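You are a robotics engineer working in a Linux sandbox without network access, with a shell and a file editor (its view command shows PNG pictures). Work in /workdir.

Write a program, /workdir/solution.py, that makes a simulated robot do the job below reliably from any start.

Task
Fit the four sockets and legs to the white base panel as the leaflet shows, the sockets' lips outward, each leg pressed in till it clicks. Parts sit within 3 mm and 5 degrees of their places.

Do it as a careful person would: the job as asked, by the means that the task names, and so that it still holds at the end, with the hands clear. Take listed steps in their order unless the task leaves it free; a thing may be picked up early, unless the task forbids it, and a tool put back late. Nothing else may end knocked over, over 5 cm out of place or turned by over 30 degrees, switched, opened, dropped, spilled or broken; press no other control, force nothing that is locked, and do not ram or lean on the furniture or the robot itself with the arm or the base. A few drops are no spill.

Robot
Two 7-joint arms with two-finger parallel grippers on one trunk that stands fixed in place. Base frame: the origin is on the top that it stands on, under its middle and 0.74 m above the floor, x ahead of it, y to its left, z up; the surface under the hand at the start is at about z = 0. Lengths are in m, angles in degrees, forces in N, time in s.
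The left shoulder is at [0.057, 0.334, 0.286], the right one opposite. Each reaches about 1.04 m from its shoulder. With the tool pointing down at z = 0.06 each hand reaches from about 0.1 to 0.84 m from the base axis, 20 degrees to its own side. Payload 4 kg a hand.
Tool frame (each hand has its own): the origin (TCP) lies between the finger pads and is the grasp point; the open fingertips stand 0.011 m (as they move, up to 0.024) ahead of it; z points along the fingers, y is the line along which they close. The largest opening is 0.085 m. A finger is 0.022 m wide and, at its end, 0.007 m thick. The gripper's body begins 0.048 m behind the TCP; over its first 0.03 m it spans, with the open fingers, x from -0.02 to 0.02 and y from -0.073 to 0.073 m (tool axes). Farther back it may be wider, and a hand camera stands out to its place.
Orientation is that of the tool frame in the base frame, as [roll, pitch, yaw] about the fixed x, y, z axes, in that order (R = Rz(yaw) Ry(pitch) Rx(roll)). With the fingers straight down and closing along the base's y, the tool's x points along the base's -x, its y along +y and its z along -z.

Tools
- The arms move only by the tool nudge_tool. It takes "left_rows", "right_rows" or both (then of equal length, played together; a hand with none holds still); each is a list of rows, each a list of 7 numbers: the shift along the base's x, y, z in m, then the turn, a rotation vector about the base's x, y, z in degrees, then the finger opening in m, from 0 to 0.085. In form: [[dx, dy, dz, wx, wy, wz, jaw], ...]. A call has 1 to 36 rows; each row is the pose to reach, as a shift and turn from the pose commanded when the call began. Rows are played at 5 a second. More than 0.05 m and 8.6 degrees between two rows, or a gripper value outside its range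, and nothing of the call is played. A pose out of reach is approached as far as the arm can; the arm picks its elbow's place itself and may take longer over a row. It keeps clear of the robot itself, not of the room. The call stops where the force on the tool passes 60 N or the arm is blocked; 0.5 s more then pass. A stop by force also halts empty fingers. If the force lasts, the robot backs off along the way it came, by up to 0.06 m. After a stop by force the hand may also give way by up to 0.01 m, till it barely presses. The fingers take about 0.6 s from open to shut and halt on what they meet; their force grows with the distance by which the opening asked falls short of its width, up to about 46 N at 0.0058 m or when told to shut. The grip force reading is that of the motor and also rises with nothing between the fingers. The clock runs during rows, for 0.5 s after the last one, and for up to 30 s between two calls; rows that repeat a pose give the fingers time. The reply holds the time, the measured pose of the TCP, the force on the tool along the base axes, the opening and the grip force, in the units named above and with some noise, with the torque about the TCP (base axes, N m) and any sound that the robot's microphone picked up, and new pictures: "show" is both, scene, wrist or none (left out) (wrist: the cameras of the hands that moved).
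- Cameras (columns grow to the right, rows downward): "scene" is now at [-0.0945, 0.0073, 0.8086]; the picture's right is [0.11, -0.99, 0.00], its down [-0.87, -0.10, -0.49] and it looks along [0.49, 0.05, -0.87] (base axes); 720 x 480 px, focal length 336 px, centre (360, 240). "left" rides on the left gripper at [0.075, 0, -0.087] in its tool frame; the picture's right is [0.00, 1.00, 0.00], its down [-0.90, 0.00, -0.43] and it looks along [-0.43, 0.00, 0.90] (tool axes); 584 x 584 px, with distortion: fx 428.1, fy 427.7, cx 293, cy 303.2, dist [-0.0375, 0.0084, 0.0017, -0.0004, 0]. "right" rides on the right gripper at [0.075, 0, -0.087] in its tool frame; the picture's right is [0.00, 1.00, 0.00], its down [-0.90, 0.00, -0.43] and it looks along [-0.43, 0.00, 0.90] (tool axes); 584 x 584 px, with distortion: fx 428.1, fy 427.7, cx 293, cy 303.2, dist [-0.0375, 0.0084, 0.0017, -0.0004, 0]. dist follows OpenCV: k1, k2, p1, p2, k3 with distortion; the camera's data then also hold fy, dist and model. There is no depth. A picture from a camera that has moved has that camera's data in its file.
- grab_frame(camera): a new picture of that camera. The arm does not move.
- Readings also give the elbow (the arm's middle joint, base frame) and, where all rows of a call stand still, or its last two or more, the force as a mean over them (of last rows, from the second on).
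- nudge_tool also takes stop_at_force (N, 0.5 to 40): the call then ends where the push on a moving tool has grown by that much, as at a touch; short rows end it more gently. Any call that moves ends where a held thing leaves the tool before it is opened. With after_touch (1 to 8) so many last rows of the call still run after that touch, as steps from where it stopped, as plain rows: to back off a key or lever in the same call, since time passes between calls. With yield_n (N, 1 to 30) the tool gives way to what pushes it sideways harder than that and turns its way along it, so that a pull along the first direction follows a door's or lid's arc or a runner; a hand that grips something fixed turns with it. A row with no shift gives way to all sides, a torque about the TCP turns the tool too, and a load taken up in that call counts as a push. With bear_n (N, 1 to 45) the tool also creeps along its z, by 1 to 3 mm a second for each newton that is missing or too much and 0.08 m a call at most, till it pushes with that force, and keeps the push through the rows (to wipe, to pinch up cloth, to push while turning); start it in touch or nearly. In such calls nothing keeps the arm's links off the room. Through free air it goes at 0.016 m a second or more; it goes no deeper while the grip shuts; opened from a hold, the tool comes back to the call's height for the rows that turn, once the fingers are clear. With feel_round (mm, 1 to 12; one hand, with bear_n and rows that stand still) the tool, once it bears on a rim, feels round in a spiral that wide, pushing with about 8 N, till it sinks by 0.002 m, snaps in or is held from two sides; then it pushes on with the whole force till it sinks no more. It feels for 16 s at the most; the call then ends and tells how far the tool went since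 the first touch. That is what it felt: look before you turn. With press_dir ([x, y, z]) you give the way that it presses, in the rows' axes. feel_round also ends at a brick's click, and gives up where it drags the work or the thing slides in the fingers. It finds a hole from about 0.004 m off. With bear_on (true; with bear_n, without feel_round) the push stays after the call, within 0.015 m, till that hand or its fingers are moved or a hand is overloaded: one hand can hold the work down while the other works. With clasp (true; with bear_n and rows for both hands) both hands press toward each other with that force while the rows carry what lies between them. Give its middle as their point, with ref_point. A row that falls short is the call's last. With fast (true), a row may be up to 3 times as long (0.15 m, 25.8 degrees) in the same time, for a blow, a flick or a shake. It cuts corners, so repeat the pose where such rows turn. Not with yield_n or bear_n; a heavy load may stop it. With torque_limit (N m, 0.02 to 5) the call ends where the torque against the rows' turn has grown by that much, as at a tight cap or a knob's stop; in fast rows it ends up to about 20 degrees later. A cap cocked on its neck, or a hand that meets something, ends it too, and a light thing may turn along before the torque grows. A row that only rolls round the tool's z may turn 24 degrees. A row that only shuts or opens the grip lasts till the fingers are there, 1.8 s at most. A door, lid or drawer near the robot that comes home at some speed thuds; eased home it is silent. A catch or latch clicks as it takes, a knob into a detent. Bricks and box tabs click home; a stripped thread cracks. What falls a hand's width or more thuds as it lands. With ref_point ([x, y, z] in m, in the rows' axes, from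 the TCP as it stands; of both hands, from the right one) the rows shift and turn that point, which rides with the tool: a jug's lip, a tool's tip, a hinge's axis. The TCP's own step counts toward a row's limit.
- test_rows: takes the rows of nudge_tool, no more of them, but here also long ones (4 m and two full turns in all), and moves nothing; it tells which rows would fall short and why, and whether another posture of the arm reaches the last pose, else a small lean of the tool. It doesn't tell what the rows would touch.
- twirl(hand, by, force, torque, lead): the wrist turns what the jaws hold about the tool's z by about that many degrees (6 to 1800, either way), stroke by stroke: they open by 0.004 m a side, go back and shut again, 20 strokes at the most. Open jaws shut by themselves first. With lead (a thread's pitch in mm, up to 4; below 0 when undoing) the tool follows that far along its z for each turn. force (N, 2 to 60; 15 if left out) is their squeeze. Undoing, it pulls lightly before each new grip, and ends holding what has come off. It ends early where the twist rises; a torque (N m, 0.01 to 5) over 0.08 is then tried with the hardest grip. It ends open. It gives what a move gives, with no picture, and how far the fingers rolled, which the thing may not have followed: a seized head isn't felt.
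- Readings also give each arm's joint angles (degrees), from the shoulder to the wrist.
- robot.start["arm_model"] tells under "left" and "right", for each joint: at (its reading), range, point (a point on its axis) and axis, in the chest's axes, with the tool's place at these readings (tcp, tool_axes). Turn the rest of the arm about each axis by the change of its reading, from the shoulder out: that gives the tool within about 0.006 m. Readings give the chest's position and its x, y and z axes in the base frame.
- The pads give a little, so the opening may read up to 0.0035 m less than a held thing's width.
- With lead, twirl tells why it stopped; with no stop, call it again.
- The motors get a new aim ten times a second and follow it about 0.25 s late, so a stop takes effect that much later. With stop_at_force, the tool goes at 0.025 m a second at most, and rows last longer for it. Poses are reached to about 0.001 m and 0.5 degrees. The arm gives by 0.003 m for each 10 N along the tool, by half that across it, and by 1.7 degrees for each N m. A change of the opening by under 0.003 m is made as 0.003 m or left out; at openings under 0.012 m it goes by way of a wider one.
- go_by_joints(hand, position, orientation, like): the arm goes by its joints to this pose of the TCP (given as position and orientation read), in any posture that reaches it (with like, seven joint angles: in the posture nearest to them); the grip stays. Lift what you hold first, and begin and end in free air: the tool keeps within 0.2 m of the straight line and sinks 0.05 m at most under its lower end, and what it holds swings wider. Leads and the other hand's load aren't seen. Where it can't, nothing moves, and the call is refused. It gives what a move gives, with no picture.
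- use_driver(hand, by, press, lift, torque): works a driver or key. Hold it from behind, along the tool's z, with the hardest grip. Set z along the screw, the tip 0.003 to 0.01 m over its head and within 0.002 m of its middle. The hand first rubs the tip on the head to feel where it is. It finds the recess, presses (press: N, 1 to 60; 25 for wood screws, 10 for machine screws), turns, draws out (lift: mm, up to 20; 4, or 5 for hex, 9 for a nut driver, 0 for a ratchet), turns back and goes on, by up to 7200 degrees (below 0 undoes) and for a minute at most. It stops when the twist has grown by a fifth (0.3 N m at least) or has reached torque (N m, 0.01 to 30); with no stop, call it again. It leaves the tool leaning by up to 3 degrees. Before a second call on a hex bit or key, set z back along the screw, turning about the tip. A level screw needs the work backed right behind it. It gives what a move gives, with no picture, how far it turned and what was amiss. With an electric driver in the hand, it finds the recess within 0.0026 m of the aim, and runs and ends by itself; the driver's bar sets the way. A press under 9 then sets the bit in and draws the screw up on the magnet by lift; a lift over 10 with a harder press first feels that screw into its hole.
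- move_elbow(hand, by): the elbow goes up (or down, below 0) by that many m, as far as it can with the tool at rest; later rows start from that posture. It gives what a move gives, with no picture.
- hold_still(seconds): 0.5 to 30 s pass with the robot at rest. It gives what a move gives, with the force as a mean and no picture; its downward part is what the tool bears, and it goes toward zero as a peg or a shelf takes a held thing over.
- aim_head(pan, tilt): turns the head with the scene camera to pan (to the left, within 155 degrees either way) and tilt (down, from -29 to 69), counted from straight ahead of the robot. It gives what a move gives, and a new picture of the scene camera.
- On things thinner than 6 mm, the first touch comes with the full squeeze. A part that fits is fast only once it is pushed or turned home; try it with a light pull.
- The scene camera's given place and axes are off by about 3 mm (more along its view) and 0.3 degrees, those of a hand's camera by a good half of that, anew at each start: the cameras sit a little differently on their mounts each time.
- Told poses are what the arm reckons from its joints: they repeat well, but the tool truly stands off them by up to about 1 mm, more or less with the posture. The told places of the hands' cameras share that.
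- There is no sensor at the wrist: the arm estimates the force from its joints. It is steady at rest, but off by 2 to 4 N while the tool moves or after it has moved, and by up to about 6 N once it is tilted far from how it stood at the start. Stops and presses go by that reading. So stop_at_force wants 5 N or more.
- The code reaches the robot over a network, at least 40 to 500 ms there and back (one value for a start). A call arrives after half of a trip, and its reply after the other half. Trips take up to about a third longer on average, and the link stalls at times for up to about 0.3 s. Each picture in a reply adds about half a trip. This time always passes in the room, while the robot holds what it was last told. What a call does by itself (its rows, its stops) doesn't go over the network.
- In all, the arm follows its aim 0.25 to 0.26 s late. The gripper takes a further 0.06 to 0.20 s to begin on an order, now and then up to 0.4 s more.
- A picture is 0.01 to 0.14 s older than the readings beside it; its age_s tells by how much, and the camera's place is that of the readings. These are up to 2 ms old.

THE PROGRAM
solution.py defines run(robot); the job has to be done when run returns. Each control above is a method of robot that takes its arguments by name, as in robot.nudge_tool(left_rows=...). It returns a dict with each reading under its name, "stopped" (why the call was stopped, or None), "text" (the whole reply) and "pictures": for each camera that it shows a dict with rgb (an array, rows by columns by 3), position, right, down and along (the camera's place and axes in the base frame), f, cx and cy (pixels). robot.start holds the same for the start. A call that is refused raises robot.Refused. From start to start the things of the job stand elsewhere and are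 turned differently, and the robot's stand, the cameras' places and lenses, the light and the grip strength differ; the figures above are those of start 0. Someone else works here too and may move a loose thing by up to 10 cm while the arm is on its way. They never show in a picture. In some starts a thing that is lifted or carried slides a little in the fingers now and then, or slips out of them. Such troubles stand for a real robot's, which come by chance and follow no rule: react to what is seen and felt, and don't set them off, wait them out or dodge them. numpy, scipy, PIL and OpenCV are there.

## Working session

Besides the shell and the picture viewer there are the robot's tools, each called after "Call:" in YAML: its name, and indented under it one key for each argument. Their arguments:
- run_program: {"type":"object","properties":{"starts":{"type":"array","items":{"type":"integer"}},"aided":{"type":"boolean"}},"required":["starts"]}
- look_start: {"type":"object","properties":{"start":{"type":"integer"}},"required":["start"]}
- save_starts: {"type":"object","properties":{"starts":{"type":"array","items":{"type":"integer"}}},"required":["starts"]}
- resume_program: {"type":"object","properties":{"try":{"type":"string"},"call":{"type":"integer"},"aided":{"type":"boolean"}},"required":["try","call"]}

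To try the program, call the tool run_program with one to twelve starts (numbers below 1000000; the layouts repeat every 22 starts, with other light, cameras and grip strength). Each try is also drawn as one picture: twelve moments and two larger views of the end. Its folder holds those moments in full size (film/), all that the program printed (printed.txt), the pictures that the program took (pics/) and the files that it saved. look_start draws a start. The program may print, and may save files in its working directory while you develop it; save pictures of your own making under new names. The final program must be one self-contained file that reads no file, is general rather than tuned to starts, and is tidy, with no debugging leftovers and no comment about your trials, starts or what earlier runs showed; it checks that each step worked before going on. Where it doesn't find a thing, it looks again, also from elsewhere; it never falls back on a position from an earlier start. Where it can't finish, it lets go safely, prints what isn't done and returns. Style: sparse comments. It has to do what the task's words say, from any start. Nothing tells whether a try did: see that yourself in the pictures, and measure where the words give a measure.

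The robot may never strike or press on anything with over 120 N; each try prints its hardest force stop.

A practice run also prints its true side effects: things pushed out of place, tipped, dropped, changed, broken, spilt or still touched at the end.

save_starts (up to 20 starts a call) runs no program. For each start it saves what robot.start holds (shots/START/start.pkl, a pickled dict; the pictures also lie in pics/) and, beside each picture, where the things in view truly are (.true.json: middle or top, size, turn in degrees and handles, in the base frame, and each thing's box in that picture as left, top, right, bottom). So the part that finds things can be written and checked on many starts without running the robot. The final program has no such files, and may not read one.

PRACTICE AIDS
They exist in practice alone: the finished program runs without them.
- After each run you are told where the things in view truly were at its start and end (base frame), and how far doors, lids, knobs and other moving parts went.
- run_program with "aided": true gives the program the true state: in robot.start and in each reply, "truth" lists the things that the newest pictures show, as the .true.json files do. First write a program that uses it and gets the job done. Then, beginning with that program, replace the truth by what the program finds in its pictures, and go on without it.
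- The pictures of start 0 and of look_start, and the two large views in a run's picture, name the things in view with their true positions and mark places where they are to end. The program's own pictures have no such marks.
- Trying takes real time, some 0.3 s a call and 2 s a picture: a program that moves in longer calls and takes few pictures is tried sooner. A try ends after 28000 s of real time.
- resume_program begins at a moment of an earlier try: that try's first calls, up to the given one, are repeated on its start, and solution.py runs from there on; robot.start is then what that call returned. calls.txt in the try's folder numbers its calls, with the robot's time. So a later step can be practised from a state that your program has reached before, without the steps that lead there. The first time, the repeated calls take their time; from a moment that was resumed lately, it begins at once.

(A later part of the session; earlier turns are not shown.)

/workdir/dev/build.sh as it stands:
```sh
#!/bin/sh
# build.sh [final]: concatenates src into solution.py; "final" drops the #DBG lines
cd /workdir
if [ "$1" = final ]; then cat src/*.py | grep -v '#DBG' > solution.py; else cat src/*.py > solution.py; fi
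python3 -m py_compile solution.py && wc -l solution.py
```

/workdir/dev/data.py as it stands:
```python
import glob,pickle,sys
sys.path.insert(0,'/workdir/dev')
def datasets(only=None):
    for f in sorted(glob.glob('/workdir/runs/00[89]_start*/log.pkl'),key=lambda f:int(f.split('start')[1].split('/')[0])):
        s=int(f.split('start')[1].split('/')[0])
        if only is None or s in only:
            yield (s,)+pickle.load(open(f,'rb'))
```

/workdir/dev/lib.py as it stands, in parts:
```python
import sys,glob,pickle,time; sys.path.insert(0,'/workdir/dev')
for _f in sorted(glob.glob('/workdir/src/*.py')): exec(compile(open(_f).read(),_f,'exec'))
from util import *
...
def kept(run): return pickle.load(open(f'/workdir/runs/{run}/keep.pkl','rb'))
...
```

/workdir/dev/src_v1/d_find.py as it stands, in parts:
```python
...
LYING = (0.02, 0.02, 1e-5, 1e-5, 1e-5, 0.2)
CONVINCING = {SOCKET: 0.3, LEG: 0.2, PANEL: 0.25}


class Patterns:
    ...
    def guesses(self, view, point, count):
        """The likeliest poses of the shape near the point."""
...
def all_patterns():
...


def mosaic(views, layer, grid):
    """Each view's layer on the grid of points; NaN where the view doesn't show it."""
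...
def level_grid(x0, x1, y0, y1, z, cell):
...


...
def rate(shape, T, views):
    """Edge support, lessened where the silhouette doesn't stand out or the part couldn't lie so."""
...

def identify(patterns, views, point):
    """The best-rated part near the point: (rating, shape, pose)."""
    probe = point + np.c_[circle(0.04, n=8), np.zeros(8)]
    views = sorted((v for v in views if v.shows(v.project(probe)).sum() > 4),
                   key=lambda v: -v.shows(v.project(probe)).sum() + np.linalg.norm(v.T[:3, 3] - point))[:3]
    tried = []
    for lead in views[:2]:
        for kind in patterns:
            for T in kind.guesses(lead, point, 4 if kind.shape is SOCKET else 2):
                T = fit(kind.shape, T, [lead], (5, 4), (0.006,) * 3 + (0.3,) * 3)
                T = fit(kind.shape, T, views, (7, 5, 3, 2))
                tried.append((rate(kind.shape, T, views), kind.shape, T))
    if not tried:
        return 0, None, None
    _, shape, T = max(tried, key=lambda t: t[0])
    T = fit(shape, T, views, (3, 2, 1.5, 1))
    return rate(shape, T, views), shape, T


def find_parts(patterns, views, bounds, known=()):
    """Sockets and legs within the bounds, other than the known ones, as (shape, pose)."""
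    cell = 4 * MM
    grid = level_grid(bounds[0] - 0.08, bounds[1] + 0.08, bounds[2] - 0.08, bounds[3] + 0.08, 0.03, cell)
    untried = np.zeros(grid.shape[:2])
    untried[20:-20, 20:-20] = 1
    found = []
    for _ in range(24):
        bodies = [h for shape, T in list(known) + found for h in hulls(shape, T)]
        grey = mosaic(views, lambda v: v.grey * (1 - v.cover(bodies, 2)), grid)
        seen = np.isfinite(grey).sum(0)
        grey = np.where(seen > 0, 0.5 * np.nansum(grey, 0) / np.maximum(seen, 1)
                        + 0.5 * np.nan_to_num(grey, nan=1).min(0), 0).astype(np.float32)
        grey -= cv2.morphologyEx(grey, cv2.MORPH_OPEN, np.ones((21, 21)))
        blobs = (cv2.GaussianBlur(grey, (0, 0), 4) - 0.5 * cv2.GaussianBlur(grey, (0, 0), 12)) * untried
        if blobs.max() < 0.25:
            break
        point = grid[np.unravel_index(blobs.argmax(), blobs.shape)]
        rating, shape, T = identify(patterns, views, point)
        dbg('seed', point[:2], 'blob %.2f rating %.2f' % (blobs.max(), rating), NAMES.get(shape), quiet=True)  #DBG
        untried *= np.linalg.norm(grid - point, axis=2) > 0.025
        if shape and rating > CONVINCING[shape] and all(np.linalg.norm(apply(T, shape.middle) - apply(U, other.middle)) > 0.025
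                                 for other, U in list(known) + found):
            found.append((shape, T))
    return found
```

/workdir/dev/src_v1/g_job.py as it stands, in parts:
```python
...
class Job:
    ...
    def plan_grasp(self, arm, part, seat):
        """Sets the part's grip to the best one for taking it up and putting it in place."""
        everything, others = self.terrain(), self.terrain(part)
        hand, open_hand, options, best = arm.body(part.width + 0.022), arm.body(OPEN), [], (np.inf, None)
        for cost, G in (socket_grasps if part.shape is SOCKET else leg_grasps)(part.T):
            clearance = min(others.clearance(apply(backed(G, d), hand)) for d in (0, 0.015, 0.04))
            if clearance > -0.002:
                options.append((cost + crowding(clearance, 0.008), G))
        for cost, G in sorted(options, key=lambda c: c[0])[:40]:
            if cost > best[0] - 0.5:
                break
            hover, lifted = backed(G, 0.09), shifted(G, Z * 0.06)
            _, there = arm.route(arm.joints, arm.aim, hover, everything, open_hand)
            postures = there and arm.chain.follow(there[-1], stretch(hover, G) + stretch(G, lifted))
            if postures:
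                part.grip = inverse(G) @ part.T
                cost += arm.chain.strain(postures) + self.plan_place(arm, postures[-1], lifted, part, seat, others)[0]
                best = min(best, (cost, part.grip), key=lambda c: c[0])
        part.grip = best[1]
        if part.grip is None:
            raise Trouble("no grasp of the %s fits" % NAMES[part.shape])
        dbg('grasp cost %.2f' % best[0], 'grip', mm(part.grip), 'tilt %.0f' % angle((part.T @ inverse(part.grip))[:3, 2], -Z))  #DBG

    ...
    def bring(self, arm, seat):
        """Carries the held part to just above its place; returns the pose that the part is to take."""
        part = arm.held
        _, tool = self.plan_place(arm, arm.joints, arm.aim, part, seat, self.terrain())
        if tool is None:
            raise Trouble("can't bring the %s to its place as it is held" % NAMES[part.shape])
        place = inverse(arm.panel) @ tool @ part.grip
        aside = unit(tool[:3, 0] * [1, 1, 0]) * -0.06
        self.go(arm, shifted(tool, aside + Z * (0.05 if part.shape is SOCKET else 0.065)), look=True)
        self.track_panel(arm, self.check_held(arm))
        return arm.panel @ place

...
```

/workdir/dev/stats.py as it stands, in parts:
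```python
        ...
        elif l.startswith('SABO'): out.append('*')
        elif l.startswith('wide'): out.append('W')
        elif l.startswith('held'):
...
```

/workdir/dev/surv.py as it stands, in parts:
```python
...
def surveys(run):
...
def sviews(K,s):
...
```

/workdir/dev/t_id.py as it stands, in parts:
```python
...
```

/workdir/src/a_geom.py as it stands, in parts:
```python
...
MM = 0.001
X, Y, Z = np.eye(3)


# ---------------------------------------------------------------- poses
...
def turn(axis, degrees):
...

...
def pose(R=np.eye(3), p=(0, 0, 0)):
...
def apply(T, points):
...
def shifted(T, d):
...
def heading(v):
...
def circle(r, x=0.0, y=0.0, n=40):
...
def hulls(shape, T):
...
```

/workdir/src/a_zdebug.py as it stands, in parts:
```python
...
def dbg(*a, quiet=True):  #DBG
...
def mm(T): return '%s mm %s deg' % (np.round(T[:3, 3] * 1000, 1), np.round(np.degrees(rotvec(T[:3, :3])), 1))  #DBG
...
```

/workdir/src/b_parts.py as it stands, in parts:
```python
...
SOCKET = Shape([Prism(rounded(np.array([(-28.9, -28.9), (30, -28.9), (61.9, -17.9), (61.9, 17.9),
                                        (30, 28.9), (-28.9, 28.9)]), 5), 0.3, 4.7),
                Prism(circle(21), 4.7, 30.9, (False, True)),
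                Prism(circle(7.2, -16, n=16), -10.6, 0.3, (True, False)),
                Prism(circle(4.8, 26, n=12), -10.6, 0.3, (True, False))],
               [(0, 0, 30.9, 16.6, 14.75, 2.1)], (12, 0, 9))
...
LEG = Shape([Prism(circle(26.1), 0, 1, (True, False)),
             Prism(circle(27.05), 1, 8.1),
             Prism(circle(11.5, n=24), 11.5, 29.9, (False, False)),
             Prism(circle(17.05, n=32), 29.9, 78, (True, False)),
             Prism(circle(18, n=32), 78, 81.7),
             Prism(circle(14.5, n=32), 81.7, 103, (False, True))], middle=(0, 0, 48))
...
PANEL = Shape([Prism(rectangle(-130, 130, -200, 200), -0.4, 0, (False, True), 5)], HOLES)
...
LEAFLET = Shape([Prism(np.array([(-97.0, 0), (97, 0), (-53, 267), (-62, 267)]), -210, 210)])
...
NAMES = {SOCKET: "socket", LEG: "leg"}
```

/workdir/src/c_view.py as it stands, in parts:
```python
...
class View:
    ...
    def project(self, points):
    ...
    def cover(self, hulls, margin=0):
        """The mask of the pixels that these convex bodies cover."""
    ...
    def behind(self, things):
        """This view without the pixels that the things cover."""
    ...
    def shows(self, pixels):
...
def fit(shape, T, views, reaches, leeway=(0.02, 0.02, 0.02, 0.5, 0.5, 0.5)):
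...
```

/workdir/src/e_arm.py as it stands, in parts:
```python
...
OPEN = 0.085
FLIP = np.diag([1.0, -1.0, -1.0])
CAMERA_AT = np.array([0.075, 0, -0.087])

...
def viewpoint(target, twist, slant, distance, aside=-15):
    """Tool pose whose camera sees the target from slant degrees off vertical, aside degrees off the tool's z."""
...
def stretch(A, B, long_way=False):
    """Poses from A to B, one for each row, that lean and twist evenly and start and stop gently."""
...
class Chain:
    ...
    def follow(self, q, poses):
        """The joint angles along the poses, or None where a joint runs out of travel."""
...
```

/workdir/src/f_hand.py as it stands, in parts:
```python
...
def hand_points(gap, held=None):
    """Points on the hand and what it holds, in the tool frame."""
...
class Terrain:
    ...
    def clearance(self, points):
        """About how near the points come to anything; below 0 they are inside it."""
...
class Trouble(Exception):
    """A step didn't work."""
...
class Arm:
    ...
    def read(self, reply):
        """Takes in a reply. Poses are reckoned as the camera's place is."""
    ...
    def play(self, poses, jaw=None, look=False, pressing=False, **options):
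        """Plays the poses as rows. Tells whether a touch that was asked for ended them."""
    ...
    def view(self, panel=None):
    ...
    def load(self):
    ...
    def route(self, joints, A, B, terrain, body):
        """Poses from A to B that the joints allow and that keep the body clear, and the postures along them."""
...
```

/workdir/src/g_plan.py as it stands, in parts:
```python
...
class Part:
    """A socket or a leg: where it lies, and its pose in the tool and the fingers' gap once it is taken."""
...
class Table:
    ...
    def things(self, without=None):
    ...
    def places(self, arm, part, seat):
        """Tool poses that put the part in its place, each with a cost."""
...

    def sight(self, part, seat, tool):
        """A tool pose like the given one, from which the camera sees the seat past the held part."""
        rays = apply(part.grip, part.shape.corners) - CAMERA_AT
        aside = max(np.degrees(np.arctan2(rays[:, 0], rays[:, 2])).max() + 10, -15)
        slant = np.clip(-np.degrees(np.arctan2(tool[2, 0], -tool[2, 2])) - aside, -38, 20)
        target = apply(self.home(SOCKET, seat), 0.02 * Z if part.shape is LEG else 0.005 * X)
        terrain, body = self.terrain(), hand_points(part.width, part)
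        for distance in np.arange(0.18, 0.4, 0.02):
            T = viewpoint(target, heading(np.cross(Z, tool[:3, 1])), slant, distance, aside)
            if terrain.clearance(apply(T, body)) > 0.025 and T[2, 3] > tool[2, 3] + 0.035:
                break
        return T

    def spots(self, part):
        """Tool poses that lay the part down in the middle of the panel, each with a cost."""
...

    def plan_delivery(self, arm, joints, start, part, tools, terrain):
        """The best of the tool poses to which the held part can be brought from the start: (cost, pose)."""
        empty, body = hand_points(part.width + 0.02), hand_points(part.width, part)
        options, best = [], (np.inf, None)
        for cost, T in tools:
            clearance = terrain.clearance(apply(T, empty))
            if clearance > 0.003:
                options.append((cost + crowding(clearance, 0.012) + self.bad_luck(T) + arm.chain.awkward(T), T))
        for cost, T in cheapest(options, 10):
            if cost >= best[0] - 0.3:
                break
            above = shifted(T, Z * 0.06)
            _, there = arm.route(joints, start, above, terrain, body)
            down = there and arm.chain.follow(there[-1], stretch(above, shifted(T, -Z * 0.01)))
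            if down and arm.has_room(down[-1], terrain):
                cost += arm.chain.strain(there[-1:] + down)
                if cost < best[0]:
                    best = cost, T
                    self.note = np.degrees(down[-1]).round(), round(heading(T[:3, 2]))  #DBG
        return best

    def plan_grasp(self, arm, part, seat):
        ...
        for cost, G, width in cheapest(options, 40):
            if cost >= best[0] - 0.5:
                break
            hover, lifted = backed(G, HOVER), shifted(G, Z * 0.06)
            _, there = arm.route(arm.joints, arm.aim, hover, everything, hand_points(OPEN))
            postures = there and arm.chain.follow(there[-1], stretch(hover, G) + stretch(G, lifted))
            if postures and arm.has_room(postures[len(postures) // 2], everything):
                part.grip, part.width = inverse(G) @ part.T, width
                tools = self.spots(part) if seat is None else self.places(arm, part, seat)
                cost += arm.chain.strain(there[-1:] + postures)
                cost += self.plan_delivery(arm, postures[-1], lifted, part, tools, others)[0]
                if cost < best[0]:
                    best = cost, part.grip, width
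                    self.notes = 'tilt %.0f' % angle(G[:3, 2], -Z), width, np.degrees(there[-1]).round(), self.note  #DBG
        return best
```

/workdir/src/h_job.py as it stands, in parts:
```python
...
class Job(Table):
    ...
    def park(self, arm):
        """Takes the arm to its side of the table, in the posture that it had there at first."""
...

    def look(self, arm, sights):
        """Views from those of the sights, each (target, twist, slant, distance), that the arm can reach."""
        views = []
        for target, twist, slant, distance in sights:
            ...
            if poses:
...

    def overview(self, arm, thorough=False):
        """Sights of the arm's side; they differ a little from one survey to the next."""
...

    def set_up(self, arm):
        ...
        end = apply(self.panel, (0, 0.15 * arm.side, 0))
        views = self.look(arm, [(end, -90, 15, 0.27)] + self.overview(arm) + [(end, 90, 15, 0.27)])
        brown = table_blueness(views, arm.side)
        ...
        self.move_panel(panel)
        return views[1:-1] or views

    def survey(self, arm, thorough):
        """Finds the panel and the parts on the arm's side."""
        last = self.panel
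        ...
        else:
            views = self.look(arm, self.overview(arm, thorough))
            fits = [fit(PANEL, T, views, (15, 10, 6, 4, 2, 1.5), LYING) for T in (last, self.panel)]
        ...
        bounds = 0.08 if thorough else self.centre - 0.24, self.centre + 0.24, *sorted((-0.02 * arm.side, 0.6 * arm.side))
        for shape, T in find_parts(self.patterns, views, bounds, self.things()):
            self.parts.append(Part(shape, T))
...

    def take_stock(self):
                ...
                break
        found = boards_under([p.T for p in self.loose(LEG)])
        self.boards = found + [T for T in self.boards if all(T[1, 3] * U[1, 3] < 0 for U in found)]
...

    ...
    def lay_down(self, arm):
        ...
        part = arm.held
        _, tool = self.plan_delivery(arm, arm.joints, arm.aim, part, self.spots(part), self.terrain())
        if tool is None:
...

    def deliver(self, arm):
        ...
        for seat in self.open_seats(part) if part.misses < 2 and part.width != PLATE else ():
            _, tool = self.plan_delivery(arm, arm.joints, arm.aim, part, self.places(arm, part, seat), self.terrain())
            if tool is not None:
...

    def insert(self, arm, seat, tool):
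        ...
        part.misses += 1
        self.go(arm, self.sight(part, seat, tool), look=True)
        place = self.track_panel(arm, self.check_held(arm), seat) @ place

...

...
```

View /workdir/v/a.png

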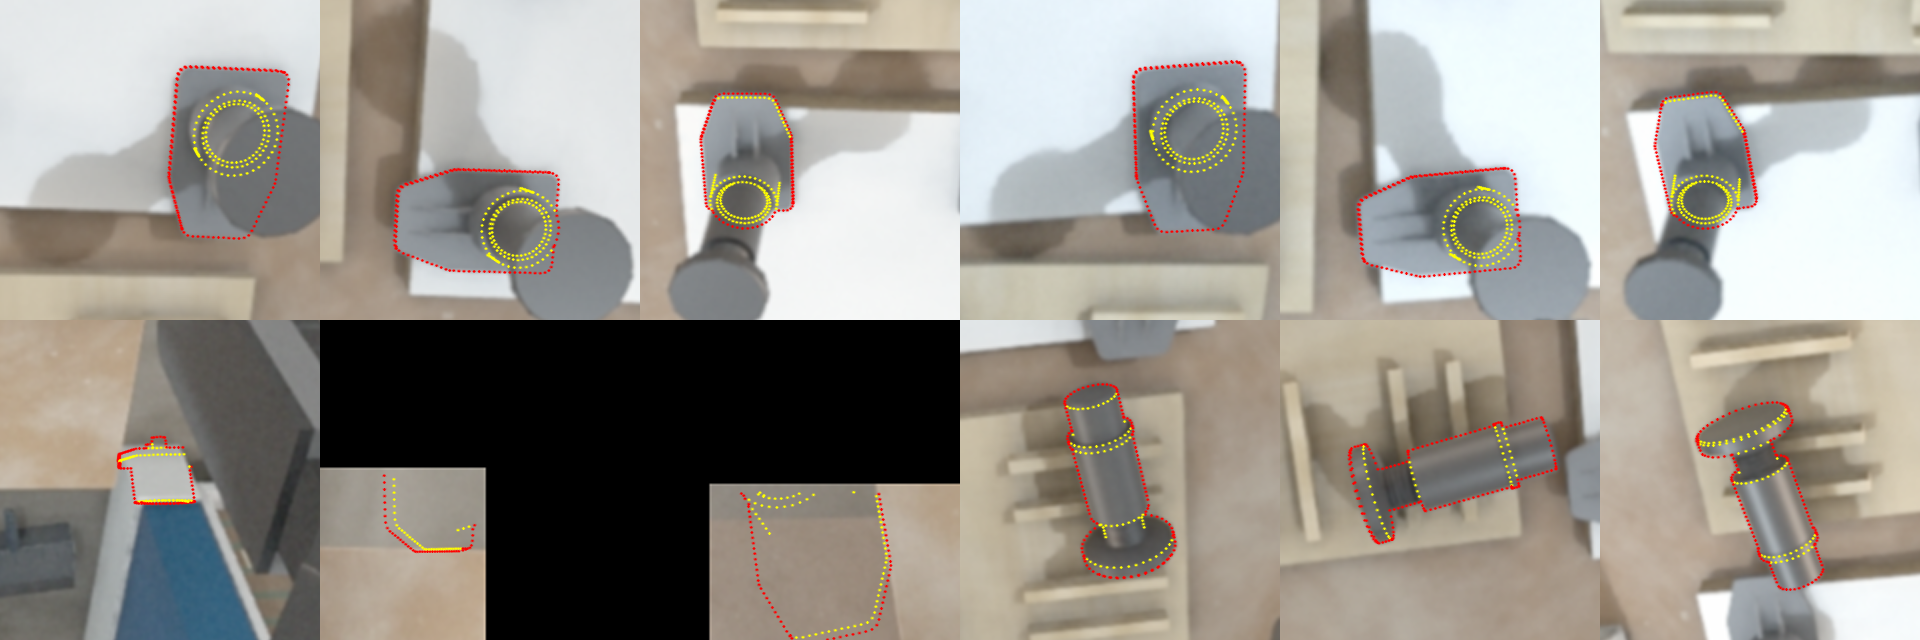

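```bash
cd /workdir && cat > dev/ed.py <<'EOF'
def sub(f,a,b):
    s=open(f).read(); assert s.count(a)==1,(f,a,s.count(a)); open(f,'w').write(s.replace(a,b))
def between(f,a,b,new):
    s=open(f).read(); i=s.index(a); j=s.index(b,i) if b else len(s); open(f,'w').write(s[:i]+new+s[j:])
G,P,C,D,E,F,PL,J=['/workdir/src/'+n+'.py' for n in 'a_geom b_parts c_view d_find e_arm f_hand g_plan h_job'.split()]
EOF
python3 - <<'EOF'
exec(open('/workdir/dev/ed.py').read())
sub(D,'''CONVINCING = {SOCKET: 0.3, LEG: 0.2, PANEL: 0.25}
''','''CONVINCING = {SOCKET: 0.3, LEG: 0.2, PANEL: 0.25}
SURE = {SOCKET: 0.42, LEG: 0.3}
''')
between(D,'def identify','def find_parts','''def variants(shape, T):
    """Poses like T: tipped a little and, for a socket, lying flat either way up."""
    tipped = [pose(turn(axis, 12) @ T[:3, :3], T[:3, 3]) for axis in (X, -X, Y, -Y)]
    flat = [pose(turn(Z, heading(T[:3, 0])) @ R, T[:3, 3]) for R in (np.eye(3), FLIP)]
    return [T] + tipped + flat * (shape is SOCKET)


def identify(patterns, views, point):
    """The best-rated part near the point: (rating, shape, pose)."""
    def rated(shape, T, reaches):
        T = fit(shape, T, views, reaches)
        return rate(shape, T, views), shape, T

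    def best(tried):
        return max(tried, key=lambda t: t[0])

    probe = point + np.c_[circle(0.04, n=8), np.zeros(8)]
    views = sorted((v for v in views if v.shows(v.project(probe)).sum() > 4),
                   key=lambda v: -v.shows(v.project(probe)).sum() + np.linalg.norm(v.T[:3, 3] - point))[:3]
    if not views:
        return 0, SOCKET, pose(p=point)
    rating, shape, T = best(rated(kind.shape, fit(kind.shape, T, [lead], (5, 4), (0.006,) * 3 + (0.3,) * 3), (7, 5, 3, 2))
                            for lead in views[:2] for kind in patterns
                            for T in kind.guesses(lead, point, 4 if kind.shape is SOCKET else 2))
    if 0.1 < rating < SURE[shape]:
        rating, shape, T = best(rated(shape, U, (6, 4, 3, 2, 2)) for U in variants(shape, T))
    return rated(shape, T, (3, 2, 1.5, 1))


def stands_alone(shape, T, things):
    return all(np.linalg.norm(apply(T, shape.middle) - apply(U, other.middle)) > 0.025 for other, U in things)


''')
between(D,'def find_parts',None,'''def find_parts(patterns, views, bounds, known):
    """What may be sockets and legs within the bounds, other than the known ones, as (rating, shape, pose)."""
    grid = level_grid(bounds[0] - 0.08, bounds[1] + 0.08, bounds[2] - 0.08, bounds[3] + 0.08, 0.03, 4 * MM)
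    untried = np.zeros(grid.shape[:2])
    untried[20:-20, 20:-20] = 1
    known, found = list(known), []
    for _ in range(24):
        bodies = [h for shape, T in known for h in hulls(shape, T)]
        grey = mosaic(views, lambda v: v.grey * (1 - v.cover(bodies, 2)), grid)
        seen = np.isfinite(grey).sum(0)
        grey = np.where(seen > 0, 0.5 * np.nansum(grey, 0) / np.maximum(seen, 1)
                        + 0.5 * np.nan_to_num(grey, nan=1).min(0), 0).astype(np.float32)
        grey -= cv2.morphologyEx(grey, cv2.MORPH_OPEN, np.ones((21, 21)))
        blobs = (cv2.GaussianBlur(grey, (0, 0), 4) - 0.5 * cv2.GaussianBlur(grey, (0, 0), 12)) * untried
        if blobs.max() < 0.2:
            break
        point = grid[np.unravel_index(blobs.argmax(), blobs.shape)]
        rating, shape, T = identify(patterns, views, point)
        dbg('seed', point[:2], 'blob %.2f rating %.2f' % (blobs.max(), rating), NAMES.get(shape), quiet=True)  #DBG
        untried *= np.linalg.norm(grid - point, axis=2) > 0.025
        if rating > 0.1 and stands_alone(shape, T, known):
            found.append((rating, shape, T))
            if rating > CONVINCING[shape]:
                known.append((shape, T))
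    return found


''')
sub(E,'''FLIP = np.diag([1.0, -1.0, -1.0])
''','')
sub(G,'''X, Y, Z = np.eye(3)
''','''X, Y, Z = np.eye(3)
FLIP = np.diag([1.0, -1.0, -1.0])
''')
between(J,'    def look(self, arm, sights):','    def overview','''    def look(self, arm, sights, needed=0):
        """Views from those of the sights, each (target, twist, slant, distance), that the arm can reach."""
        views, terrain, body = [], self.terrain(), hand_points(arm.gap, arm.held)
        for target, twist, slant, distance in sights:
            goal = viewpoint(np.array(target), twist * arm.side, slant, distance)
            poses, _ = arm.route(arm.joints, arm.aim, goal, terrain, body)
            if poses and terrain.clearance(apply(goal, body)) > 0.02:
                arm.play(poses + [goal], look=True)
                views.append(arm.view(self.panel).behind([(LEAFLET, self.leaflet)] + arm.load()))
        if len(views) < needed:
            raise Trouble("the %s arm can't get a view" % arm.name)
        return views

''')
sub(J,'''self.overview(arm) + [(end, 90, 15, 0.27)])''','''self.overview(arm) + [(end, 90, 15, 0.27)], 3)''')
sub(J,'''        return views[1:-1] or views''','''        return views[1:-1]''')
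sub(J,'''self.overview(arm, thorough))''','''self.overview(arm, thorough), 1)''')
sub(J,'''"""Finds the panel and the parts on the arm's side."""''','''"""Finds the panel and the parts on the arm's side. Returns the doubtful finds: (rating, arm, point)."""''')
between(J,'        for shape, T in find_parts(','        found = boards_under','''        doubts = []
        for rating, shape, T in find_parts(self.patterns, views, bounds, self.things()):
            if rating > SURE[shape]:
                self.parts.append(Part(shape, T))
                dbg('found', NAMES[shape], mm(T))  #DBG
            else:
                doubts.append((rating / SURE[shape], arm, apply(T, shape.middle)))
        self.park(arm)
        return doubts

    def look_closer(self, arm, point):
        views = self.look(arm, [(point, twist, 12, 0.3) for twist in (-50, 10, 70)])
        rating, shape, T = identify(self.patterns, views, point)
        dbg('closer', point, len(views), 'rating %.2f' % rating, NAMES[shape], mm(T))  #DBG
        if rating > CONVINCING[shape] and self.lacks(shape) and stands_alone(shape, T, self.things()):
            self.parts.append(Part(shape, T))
        self.park(arm)

    def lacks(self, *shapes):
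        parts = self.parts + [arm.held for arm in self.arms if arm.held]
        return any(sum(part.shape is shape for part in parts) < 4 for shape in shapes)

    def take_stock(self):
        """Finds everything anew. While a part is missing it looks closer, and then from more sides."""
        for thorough in (False, True):
            self.parts, doubts = [p for p in self.parts if p.seat is not None], []
            for self.busy in self.arms[::-1]:
                doubts += self.survey(self.busy, thorough)
            self.surveys += 1
            for _, self.busy, point in sorted(doubts, key=lambda doubt: -doubt[0])[:6]:
                if self.lacks(SOCKET, LEG):
                    self.look_closer(self.busy, point)
            if not self.lacks(SOCKET, LEG):
                break
''')
# planning through the sight
sub(PL,'''    def sight(self, part, seat, tool):''','''    def sight(self, part, seat, tool, terrain):''')
sub(PL,'''        terrain, body = self.terrain(), hand_points(part.width, part)
        for distance''','''        body = hand_points(part.width, part)
        for distance''')
sub(J,'''self.sight(part, seat, tool)''','''self.sight(part, seat, tool, self.terrain())''')
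between(PL,'    def plan_delivery','        options, best','''    def plan_delivery(self, arm, joints, start, part, seat, terrain):
        """The best tool pose to put the held part into the seat or, with none, to lay it down: (cost, pose)."""
        empty, body = hand_points(part.width + 0.02), hand_points(part.width, part)
''')
sub(PL,'''        for cost, T in tools:
            clearance''','''        for cost, T in self.spots(part) if seat is None else self.places(arm, part, seat):
            clearance''')
sub(PL,'''            above = shifted(T, Z * 0.06)
            _, there = arm.route(joints, start, above, terrain, body)
            down = there and arm.chain.follow(there[-1], stretch(above, shifted(T, -Z * 0.01)))
''','''            above = shifted(T, Z * 0.06)
            first = above if seat is None else self.sight(part, seat, T, terrain)
            _, there = arm.route(joints, start, first, terrain, body)
            down = there and arm.chain.follow(there[-1], stretch(first, above) + stretch(above, shifted(T, -Z * 0.01)))
''')
sub(PL,'''                tools = self.spots(part) if seat is None else self.places(arm, part, seat)
''','')
sub(PL,'''lifted, part, tools, others)''','''lifted, part, seat, others)''')
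sub(J,'''part, self.spots(part), self.terrain())''','''part, None, self.terrain())''')
sub(J,'''part, self.places(arm, part, seat), self.terrain())''','''part, seat, self.terrain())''')
EOF
cat > dev/t_id2.py <<'EOF'
exec(open('/workdir/dev/lib.py').read()); exec(open('/workdir/dev/surv.py').read())
patterns=all_patterns()
for run,n in (('017_start12',2),('016_start8',None),('017_start14',None)):
    K=kept(run)
    for i,s in enumerate(surveys(run)):
        if n is not None and i!=n: continue
        vs=sviews(K,s); side=1 if K[s['ids'][0]][0]=='left' else -1; c=s['panel'][0,3]; t=time.time()
        f=find_parts(patterns,vs,(c-.24,c+.24,*sorted((-.02*side,.6*side))),s['seated'])
        print(run,i,'%.1fs'%(time.time()-t),' '.join('%s%.2f'%(NAMES[b][0],a)+('' if a>SURE[b] else '@%.2f,%.2f'%tuple(T[:2,3])) for a,b,T in f), '| was',len(s['found']))
EOF
python3 dev/t_id2.py; dev/build.sh
```

```text
017_start12 2 4.0s s0.44 s0.51 l0.41 l0.40 | was 4
016_start8 0 7.2s s0.55 s0.50 l0.41 l0.42 s0.19@0.70,-0.57 s0.18@0.70,-0.57 | was 4
016_start8 1 3.1s s0.48 s0.56 l0.45 l0.45 | was 4
016_start8 2 5.8s s0.50 l0.40 l0.40 s0.11@0.30,0.00 s0.12@0.30,0.00 | was 3
016_start8 3 1.8s l0.28@0.56,0.20 l0.43 | was 2
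016_start8 4 0.5s l0.44 | was 1
016_start8 5 1.8s l0.42 l0.23@0.40,0.33 | was 2
016_start8 6 0.2s l0.46 | was 1
016_start8 7 0.2s l0.45 | was 1
016_start8 8 3.5s l0.35 l0.40 | was 2
016_start8 9 9.1s l0.36 l0.41 l0.42 s0.17@0.69,-0.60 s0.15@0.69,-0.59 s0.17@0.69,-0.60 s0.13@0.52,-0.00 s0.14@0.69,-0.60 | was 2
016_start8 10 8.2s l0.33 l0.41 l0.39 s0.12@0.28,0.00 s0.13@0.27,-0.10 s0.18@0.52,-0.00 s0.12@0.29,0.01 s0.13@0.28,0.00 | was 2
016_start8 11 4.8s l0.35 l0.41 s0.11@0.48,0.04 | was 2
016_start8 12 7.0s l0.41 s0.19@0.69,-0.58 s0.14@0.26,-0.02 s0.12@0.24,-0.11 | was 1
016_start8 13 1.6s  | was 0
016_start8 14 11.1s s0.11@0.29,0.00 | was 0
017_start14 0 8.2s s0.48 s0.47 s0.17@0.25,-0.04 s0.19@0.26,-0.04 s0.18@0.28,0.02 l0.37 l0.37 s0.19@0.26,-0.04 s0.15@0.25,-0.03 s0.17@0.69,-0.58 s0.18@0.25,-0.04 s0.17@0.69,-0.58 | was 4
017_start14 1 6.9s s0.51 s0.47 s0.13@0.28,0.03 l0.39 l0.38 s0.12@0.28,0.04 s0.12@0.28,0.04 s0.13@0.28,0.04 s0.38@0.65,-0.06 | was 4
017_start14 2 5.9s s0.48 s0.48 l0.38 l0.37 s0.16@0.25,-0.04 s0.18@0.29,-0.01 s0.16@0.25,-0.04 s0.12@0.25,-0.04 s0.13@0.25,-0.04 | was 4
017_start14 3 5.6s s0.51 s0.48 l0.40 l0.39 s0.35@0.65,-0.06 s0.15@0.29,0.04 s0.10@0.29,0.04 s0.10@0.28,0.04 | was 4
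017_start14 4 4.9s s0.47 s0.16@0.68,-0.60 l0.35 l0.37 s0.16@0.69,-0.60 l0.17@0.69,-0.60 s0.15@0.68,-0.60 | was 3
017_start14 5 2.4s l0.41 l0.41 | was 2
017_start14 6 4.7s s0.48 s0.17@0.26,-0.04 l0.37 l0.36 s0.18@0.26,-0.04 s0.18@0.26,-0.04 | was 3
017_start14 7 4.0s s0.12@0.29,0.04 l0.39 l0.39 s0.12@0.29,0.04 s0.12@0.28,0.04 s0.12@0.29,0.04 | was 2
017_start14 8 7.0s s0.23@0.70,-0.59 l0.33 l0.36 s0.22@0.70,-0.59 | was 2
017_start14 9 9.5s l0.35 l0.36 s0.12@0.27,0.16 s0.12@0.27,0.16 | was 2
017_start14 10 6.0s s0.13@0.25,-0.04 l0.36 s0.13@0.25,-0.04 s0.16@0.25,-0.04 s0.13@0.27,0.03 s0.16@0.69,-0.56 | was 1
017_start14 11 5.2s l0.39 s0.12@0.28,0.04 s0.12@0.28,0.04 s0.12@0.28,0.04 | was 1
017_start14 12 8.8s s0.16@0.26,-0.04 s0.13@0.46,-0.16 s0.17@0.25,-0.04 s0.19@0.27,-0.04 s0.12@0.48,-0.16 s0.13@0.26,-0.04 | was 0
017_start14 13 8.8s s0.13@0.29,0.04 s0.17@0.26,0.03 s0.10@0.28,0.04 | was 0
1627 solution.py
```

```bash
cd /workdir && python3 - <<'EOF'
exec(open('/workdir/dev/ed.py').read())
sub(J,'''            for _, self.busy, point in sorted(doubts, key=lambda doubt: -doubt[0])[:6]:
                if self.lacks(SOCKET, LEG):
                    self.look_closer(self.busy, point)
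''','''            while doubts and self.lacks(SOCKET, LEG):
                _, self.busy, point = max(doubts, key=lambda doubt: doubt[0])
                self.look_closer(self.busy, point)
                doubts = [doubt for doubt in doubts if np.linalg.norm(doubt[2] - point) > 0.035]
''')
EOF
sed -i "s/elif l.startswith('wide')/elif l.startswith('closer'): out.append('C'+l.split('rating')[1].split()[0])\n        elif l.startswith('wide')/" dev/stats.py; dev/build.sh
```

```text
1628 solution.py
```

Call:
run_program:
  starts: [15,16,17,18,19,20,21,22]

```text
start 15: the program ran to its end; ended at 817 s after 282 calls; force stops 0; side effects: none; picture: runs/018_start15/film.png
truly, at the start (base frame, m): cabinet base panel middle [0.444, -0.025, 0.009], turned 89.0 degrees; leg socket middle [0.372, -0.409, 0.035], turned 179.0 degrees; leg socket middle [0.39, -0.243, 0.026], turned 147.0 degrees; leg socket middle [0.384, 0.191, 0.027], turned -131.0 degrees; leg socket middle [0.399, 0.403, 0.03], turned -37.0 degrees; plinth leg middle [0.524, -0.411, 0.041], turned 89.0 degrees; plinth leg middle [0.525, -0.321, 0.041], turned 89.0 degrees; plinth leg middle [0.532, 0.269, 0.041], turned 89.0 degrees; plinth leg middle [0.533, 0.359, 0.041], turned 89.0 degrees; leg parts board middle [0.455, -0.365, 0.02], turned 89.0 degrees; leg parts board middle [0.462, 0.315, 0.02], turned 89.0 degrees; leg leaflet middle [0.181, 0.022, 0.133], turned 89.0 degrees
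truly, at the end (base frame, m): cabinet base panel middle [0.444, -0.025, 0.009], turned 89.0 degrees; leg socket middle [0.527, -0.192, 0.028], turned -90.0 degrees; leg socket middle [0.357, -0.19, 0.028], turned -91.0 degrees; leg socket middle [0.361, 0.143, 0.028], turned 89.0 degrees; leg socket middle [0.531, 0.141, 0.028], turned 89.0 degrees; plinth leg middle [0.357, -0.174, 0.079], turned -169.0 degrees; plinth leg middle [0.527, -0.175, 0.079], turned 155.0 degrees; plinth leg middle [0.531, 0.124, 0.079], turned 23.0 degrees; plinth leg middle [0.361, 0.126, 0.079], turned -12.0 degrees; leg parts board middle [0.455, -0.365, 0.02], turned 89.0 degrees; leg parts board middle [0.462, 0.315, 0.02], turned 89.0 degrees
Trouble: the socket left the fingers
Trouble: the socket left the fingers
Trouble: the socket left the fingers
Trouble: the socket left the fingers
Trouble: the socket left the fingers
Done: four sockets and four legs are in.

start 16: the program ran to its end; ended at 581 s after 213 calls; force stops 0; side effects: none; picture: runs/018_start16/film.png
truly, at the start (base frame, m): cabinet base panel middle [0.574, -0.019, 0.009], turned 89.0 degrees; leg socket middle [0.592, -0.518, 0.021], turned -49.0 degrees; leg socket middle [0.483, -0.396, 0.035], turned -136.0 degrees; leg socket middle [0.542, 0.21, 0.025], turned 153.0 degrees; leg socket middle [0.431, 0.273, 0.021], turned -93.0 degrees; plinth leg middle [0.613, -0.422, 0.041], turned 79.0 degrees; plinth leg middle [0.63, -0.333, 0.041], turned 79.0 degrees; plinth leg middle [0.665, 0.275, 0.041], turned 89.0 degrees; plinth leg middle [0.666, 0.365, 0.041], turned 89.0 degrees; leg leaflet middle [0.247, -0.017, 0.133], turned 100.0 degrees; leg parts board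 middle [0.553, -0.365, 0.02], turned 79.0 degrees; leg parts board middle [0.596, 0.321, 0.02], turned 89.0 degrees
truly, at the end (base frame, m): cabinet base panel middle [0.574, -0.019, 0.009], turned 89.0 degrees; leg socket middle [0.655, -0.187, 0.028], turned -91.0 degrees; leg socket middle [0.486, -0.183, 0.028], turned -91.0 degrees; leg socket middle [0.492, 0.15, 0.028], turned 89.0 degrees; leg socket middle [0.662, 0.146, 0.028], turned 89.0 degrees; plinth leg middle [0.486, -0.167, 0.079], turned 167.0 degrees; plinth leg middle [0.656, -0.17, 0.079], turned 155.0 degrees; plinth leg middle [0.662, 0.13, 0.079], turned 21.0 degrees; plinth leg middle [0.492, 0.133, 0.079], turned 10.0 degrees; leg parts board middle [0.553, -0.365, 0.02], turned 79.0 degrees; leg parts board middle [0.596, 0.321, 0.02], turned 89.0 degrees
Trouble: the socket left the fingers
Trouble: the socket left the fingers
Done: four sockets and four legs are in.

start 17: the program ran to its end; ended at 708 s after 254 calls; force stops 0; side effects: none; picture: runs/018_start17/film.png
truly, at the start (base frame, m): cabinet base panel middle [0.485, -0.006, 0.009], turned 91.0 degrees; leg socket middle [0.297, -0.448, 0.021], turned 101.0 degrees; leg socket middle [0.355, -0.273, 0.025], turned 140.0 degrees; leg socket middle [0.481, 0.491, 0.021], turned 88.0 degrees; leg socket middle [0.465, 0.223, 0.021], turned 3.0 degrees; plinth leg middle [0.532, -0.412, 0.041], turned 92.0 degrees; plinth leg middle [0.528, -0.322, 0.041], turned 92.0 degrees; plinth leg middle [0.55, 0.295, 0.041], turned 90.0 degrees; plinth leg middle [0.55, 0.385, 0.041], turned 90.0 degrees; leg parts board middle [0.48, 0.34, 0.02], turned 90.0 degrees; leg parts board middle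 [0.46, -0.37, 0.02], turned 92.0 degrees; leg leaflet middle [0.165, 0.026, 0.133], turned 91.0 degrees
truly, at the end (base frame, m): cabinet base panel middle [0.485, -0.005, 0.009], turned 91.0 degrees; leg socket middle [0.572, -0.171, 0.028], turned -89.0 degrees; leg socket middle [0.402, -0.173, 0.028], turned -89.0 degrees; leg socket middle [0.568, 0.162, 0.028], turned 91.0 degrees; leg socket middle [0.398, 0.16, 0.028], turned 91.0 degrees; plinth leg middle [0.402, -0.156, 0.079], turned -179.0 degrees; plinth leg middle [0.572, -0.154, 0.079], turned 156.0 degrees; plinth leg middle [0.568, 0.145, 0.079], turned 25.0 degrees; plinth leg middle [0.398, 0.143, 0.079], turned 136.0 degrees; leg parts board middle [0.46, -0.37, 0.02], turned 92.0 degrees; leg parts board middle [0.48, 0.34, 0.02], turned 90.0 degrees
Trouble: the socket left the fingers
Trouble: the socket isn't where it was
Trouble: the leg left the fingers
Trouble: the leg left the fingers
Done: four sockets and four legs are in.

start 18: the program ran to its end; ended at 967 s after 295 calls; force stops 0; side effects: none; picture: runs/018_start18/film.png
truly, at the start (base frame, m): cabinet base panel middle [0.465, 0.0, 0.009], turned 90.0 degrees; leg socket middle [0.331, -0.428, 0.021], turned -72.0 degrees; leg socket middle [0.333, -0.278, 0.021], turned 92.0 degrees; leg socket middle [0.356, 0.241, 0.021], turned 175.0 degrees; leg socket middle [0.304, 0.369, 0.021], turned -115.0 degrees; plinth leg middle [0.568, -0.403, 0.041], turned 89.0 degrees; plinth leg middle [0.57, -0.313, 0.041], turned 89.0 degrees; plinth leg middle [0.55, 0.295, 0.041], turned 90.0 degrees; plinth leg middle [0.55, 0.385, 0.041], turned 90.0 degrees; leg parts board middle [0.48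, 0.34, 0.02], turned 90.0 degrees; leg parts board middle [0.499, -0.357, 0.02], turned 89.0 degrees; leg leaflet middle [0.177, -0.012, 0.133], turned 93.0 degrees
truly, at the end (base frame, m): cabinet base panel middle [0.465, 0.0, 0.009], turned 90.0 degrees; leg socket middle [0.38, -0.166, 0.028], turned -90.0 degrees; leg socket middle [0.55, -0.166, 0.028], turned -91.0 degrees; leg socket middle [0.38, 0.166, 0.028], turned 90.0 degrees; leg socket middle [0.55, 0.166, 0.028], turned 90.0 degrees; plinth leg middle [0.38, -0.15, 0.079], turned 179.0 degrees; plinth leg middle [0.55, -0.15, 0.079], turned 156.0 degrees; plinth leg middle [0.55, 0.15, 0.079], turned 24.0 degrees; plinth leg middle [0.251, 0.222, 0.021], turned -98.0 degrees; leg parts board middle [0.499, -0.357, 0.02], turned 89.0 degrees; leg parts board middle [0.48, 0.34, 0.02], turned 90.0 degrees
Trouble: the socket left the fingers
Trouble: the socket left the fingers
Trouble: the socket left the fingers
Trouble: the leg left the fingers
Trouble: the leg left the fingers
Trouble: the leg left the fingers
Trouble: found no leg that can be taken
Trouble: found no leg that can be taken
Trouble: found no leg that can be taken
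Not done: the near left leg

start 19: the program ran to its end; ended at 1016 s after 348 calls; force stops 0; side effects: none; picture: runs/018_start19/film.png
truly, at the start (base frame, m): cabinet base panel middle [0.474, -0.024, 0.009], turned 94.0 degrees; leg socket middle [0.434, -0.359, 0.035], turned -84.0 degrees; leg socket middle [0.515, -0.244, 0.021], turned 6.0 degrees; leg socket middle [0.404, 0.21, 0.032], turned -53.0 degrees; leg socket middle [0.387, 0.455, 0.021], turned 115.0 degrees; plinth leg middle [0.584, -0.403, 0.041], turned 94.0 degrees; plinth leg middle [0.578, -0.313, 0.041], turned 94.0 degrees; plinth leg middle [0.539, 0.275, 0.041], turned 94.0 degrees; plinth leg middle [0.533, 0.365, 0.041], turned 94.0 degrees; leg parts board middle [0.466, 0.316, 0.02], turned 94.0 degrees; leg parts board middle [0.511, -0.363, 0.02], turned 94.0 degrees; leg leaflet middle [0.178, 0.009, 0.133], turned 93.0 degrees
truly, at the end (base frame, m): cabinet base panel middle [0.474, -0.024, 0.009], turned 94.0 degrees; leg socket middle [0.4, -0.196, 0.028], turned -86.0 degrees; leg socket middle [0.57, -0.185, 0.028], turned -86.0 degrees; leg socket middle [0.378, 0.136, 0.028], turned 94.0 degrees; leg socket middle [0.548, 0.147, 0.028], turned 94.0 degrees; plinth leg middle [0.569, -0.168, 0.079], turned 160.0 degrees; plinth leg middle [0.399, -0.179, 0.079], turned -18.0 degrees; plinth leg middle [0.549, 0.13, 0.079], turned 27.0 degrees; plinth leg middle [0.379, 0.119, 0.079], turned -44.0 degrees; leg parts board middle [0.511, -0.363, 0.02], turned 94.0 degrees; leg parts board middle [0.466, 0.316, 0.02], turned 94.0 degrees
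Trouble: the socket isn't where it was
Trouble: the socket left the fingers
Trouble: the leg left the fingers
Trouble: the leg left the fingers
Trouble: the leg left the fingers
Trouble: the leg left the fingers
Done: four sockets and four legs are in.

start 20: the program ran to its end; ended at 684 s after 238 calls; force stops 0; side effects: none; picture: runs/018_start20/film.png
truly, at the start (base frame, m): cabinet base panel middle [0.465, 0.0, 0.009], turned 90.0 degrees; leg socket middle [0.364, -0.498, 0.021], turned 118.0 degrees; leg socket middle [0.413, -0.289, 0.031], turned -89.0 degrees; leg socket middle [0.407, 0.224, 0.025], turned 19.0 degrees; leg socket middle [0.527, 0.477, 0.021], turned 135.0 degrees; plinth leg middle [0.571, -0.401, 0.041], turned 98.0 degrees; plinth leg middle [0.559, -0.312, 0.041], turned 98.0 degrees; plinth leg middle [0.55, 0.295, 0.041], turned 90.0 degrees; plinth leg middle [0.55, 0.385, 0.041], turned 90.0 degrees; leg parts board middle [0.48, 0.34, 0.02], turned 90.0 degrees; leg parts board middle [0.496, -0.366, 0.02], turned 98.0 degrees; leg leaflet middle [0.173, 0.028, 0.133], turned 92.0 degrees
truly, at the end (base frame, m): cabinet base panel middle [0.465, 0.0, 0.009], turned 90.0 degrees; leg socket middle [0.55, -0.167, 0.028], turned -90.0 degrees; leg socket middle [0.38, -0.167, 0.028], turned -90.0 degrees; leg socket middle [0.381, 0.167, 0.028], turned 90.0 degrees; leg socket middle [0.551, 0.166, 0.028], turned 90.0 degrees; plinth leg middle [0.38, -0.15, 0.079], turned 135.0 degrees; plinth leg middle [0.55, -0.15, 0.079], turned 156.0 degrees; plinth leg middle [0.55, 0.149, 0.079], turned 60.0 degrees; plinth leg middle [0.381, 0.15, 0.079], turned 0.0 degrees; leg parts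 board middle [0.496, -0.366, 0.02], turned 98.0 degrees; leg parts board middle [0.48, 0.34, 0.02], turned 90.0 degrees
Trouble: the socket left the fingers
Trouble: the leg left the fingers
Trouble: the leg left the fingers
Done: four sockets and four legs are in.

start 21: the program ran to its end; ended at 816 s after 287 calls; force stops 0; side effects: none; picture: runs/018_start21/film.png
truly, at the start (base frame, m): cabinet base panel middle [0.482, 0.021, 0.009], turned 88.0 degrees; leg socket middle [0.616, -0.197, 0.021], turned 24.0 degrees; leg socket middle [0.397, -0.24, 0.021], turned 175.0 degrees; leg socket middle [0.65, 0.181, 0.021], turned -92.0 degrees; leg socket middle [0.335, 0.408, 0.031], turned -30.0 degrees; plinth leg middle [0.551, -0.4, 0.041], turned 92.0 degrees; plinth leg middle [0.548, -0.31, 0.041], turned 92.0 degrees; plinth leg middle [0.55, 0.295, 0.041], turned 90.0 degrees; plinth leg middle [0.55, 0.385, 0.041], turned 90.0 degrees; leg parts board middle [0.48, 0.34, 0.02], turned 90.0 degrees; leg leaflet middle [0.173, -0.009, 0.133], turned 92.0 degrees; leg parts board middle [0.48, -0.357, 0.02], turned 92.0 degrees
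truly, at the end (base frame, m): cabinet base panel middle [0.482, 0.021, 0.009], turned 88.0 degrees; leg socket middle [0.562, -0.148, 0.028], turned -92.0 degrees; leg socket middle [0.392, -0.142, 0.028], turned -92.0 degrees; leg socket middle [0.572, 0.185, 0.028], turned 88.0 degrees; leg socket middle [0.402, 0.19, 0.028], turned 88.0 degrees; plinth leg middle [0.392, -0.126, 0.079], turned 28.0 degrees; plinth leg middle [0.562, -0.131, 0.079], turned 154.0 degrees; plinth leg middle [0.571, 0.168, 0.079], turned 23.0 degrees; plinth leg middle [0.401, 0.174, 0.079], turned -2.0 degrees; leg parts board middle [0.48, -0.357, 0.02], turned 92.0 degrees; leg parts board middle [0.48, 0.34, 0.02], turned 90.0 degrees
Trouble: the socket left the fingers
Trouble: the socket left the fingers
Trouble: the leg left the fingers
Trouble: the leg left the fingers
Trouble: the leg left the fingers
Done: four sockets and four legs are in.

start 22: the program ran to its end; ended at 608 s after 212 calls; force stops 0; side effects: none; picture: runs/018_start22/film.png
truly, at the start (base frame, m): cabinet base panel middle [0.465, 0.0, 0.009], turned 90.0 degrees; leg socket middle [0.46, -0.445, 0.034], turned 35.0 degrees; leg socket middle [0.346, -0.291, 0.021], turned 19.0 degrees; leg socket middle [0.422, 0.269, 0.035], turned -128.0 degrees; leg socket middle [0.364, 0.43, 0.03], turned -111.0 degrees; plinth leg middle [0.579, -0.383, 0.041], turned 103.0 degrees; plinth leg middle [0.558, -0.296, 0.041], turned 103.0 degrees; plinth leg middle [0.55, 0.295, 0.041], turned 90.0 degrees; plinth leg middle [0.55, 0.385, 0.041], turned 90.0 degrees; leg parts board middle [0.48, 0.34, 0.02], turned 90.0 degrees; leg leaflet middle [0.172, 0.011, 0.133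], turned 92.0 degrees; leg parts board middle [0.5, -0.355, 0.02], turned 103.0 degrees
truly, at the end (base frame, m): cabinet base panel middle [0.465, 0.0, 0.009], turned 90.0 degrees; leg socket middle [0.55, -0.166, 0.028], turned -90.0 degrees; leg socket middle [0.38, -0.167, 0.028], turned -90.0 degrees; leg socket middle [0.38, 0.166, 0.028], turned 90.0 degrees; leg socket middle [0.55, 0.167, 0.028], turned 90.0 degrees; plinth leg middle [0.38, -0.15, 0.079], turned -180.0 degrees; plinth leg middle [0.55, -0.15, 0.079], turned 157.0 degrees; plinth leg middle [0.55, 0.15, 0.079], turned 23.0 degrees; plinth leg middle [0.38, 0.15, 0.079], turned 0.0 degrees; leg parts board middle [0.5, -0.355, 0.02], turned 103.0 degrees; leg parts board middle [0.48, 0.34, 0.02], turned 90.0 degrees
Trouble: the socket left the fingers
Trouble: the leg left the fingers
Done: four sockets and four legs are in.
```

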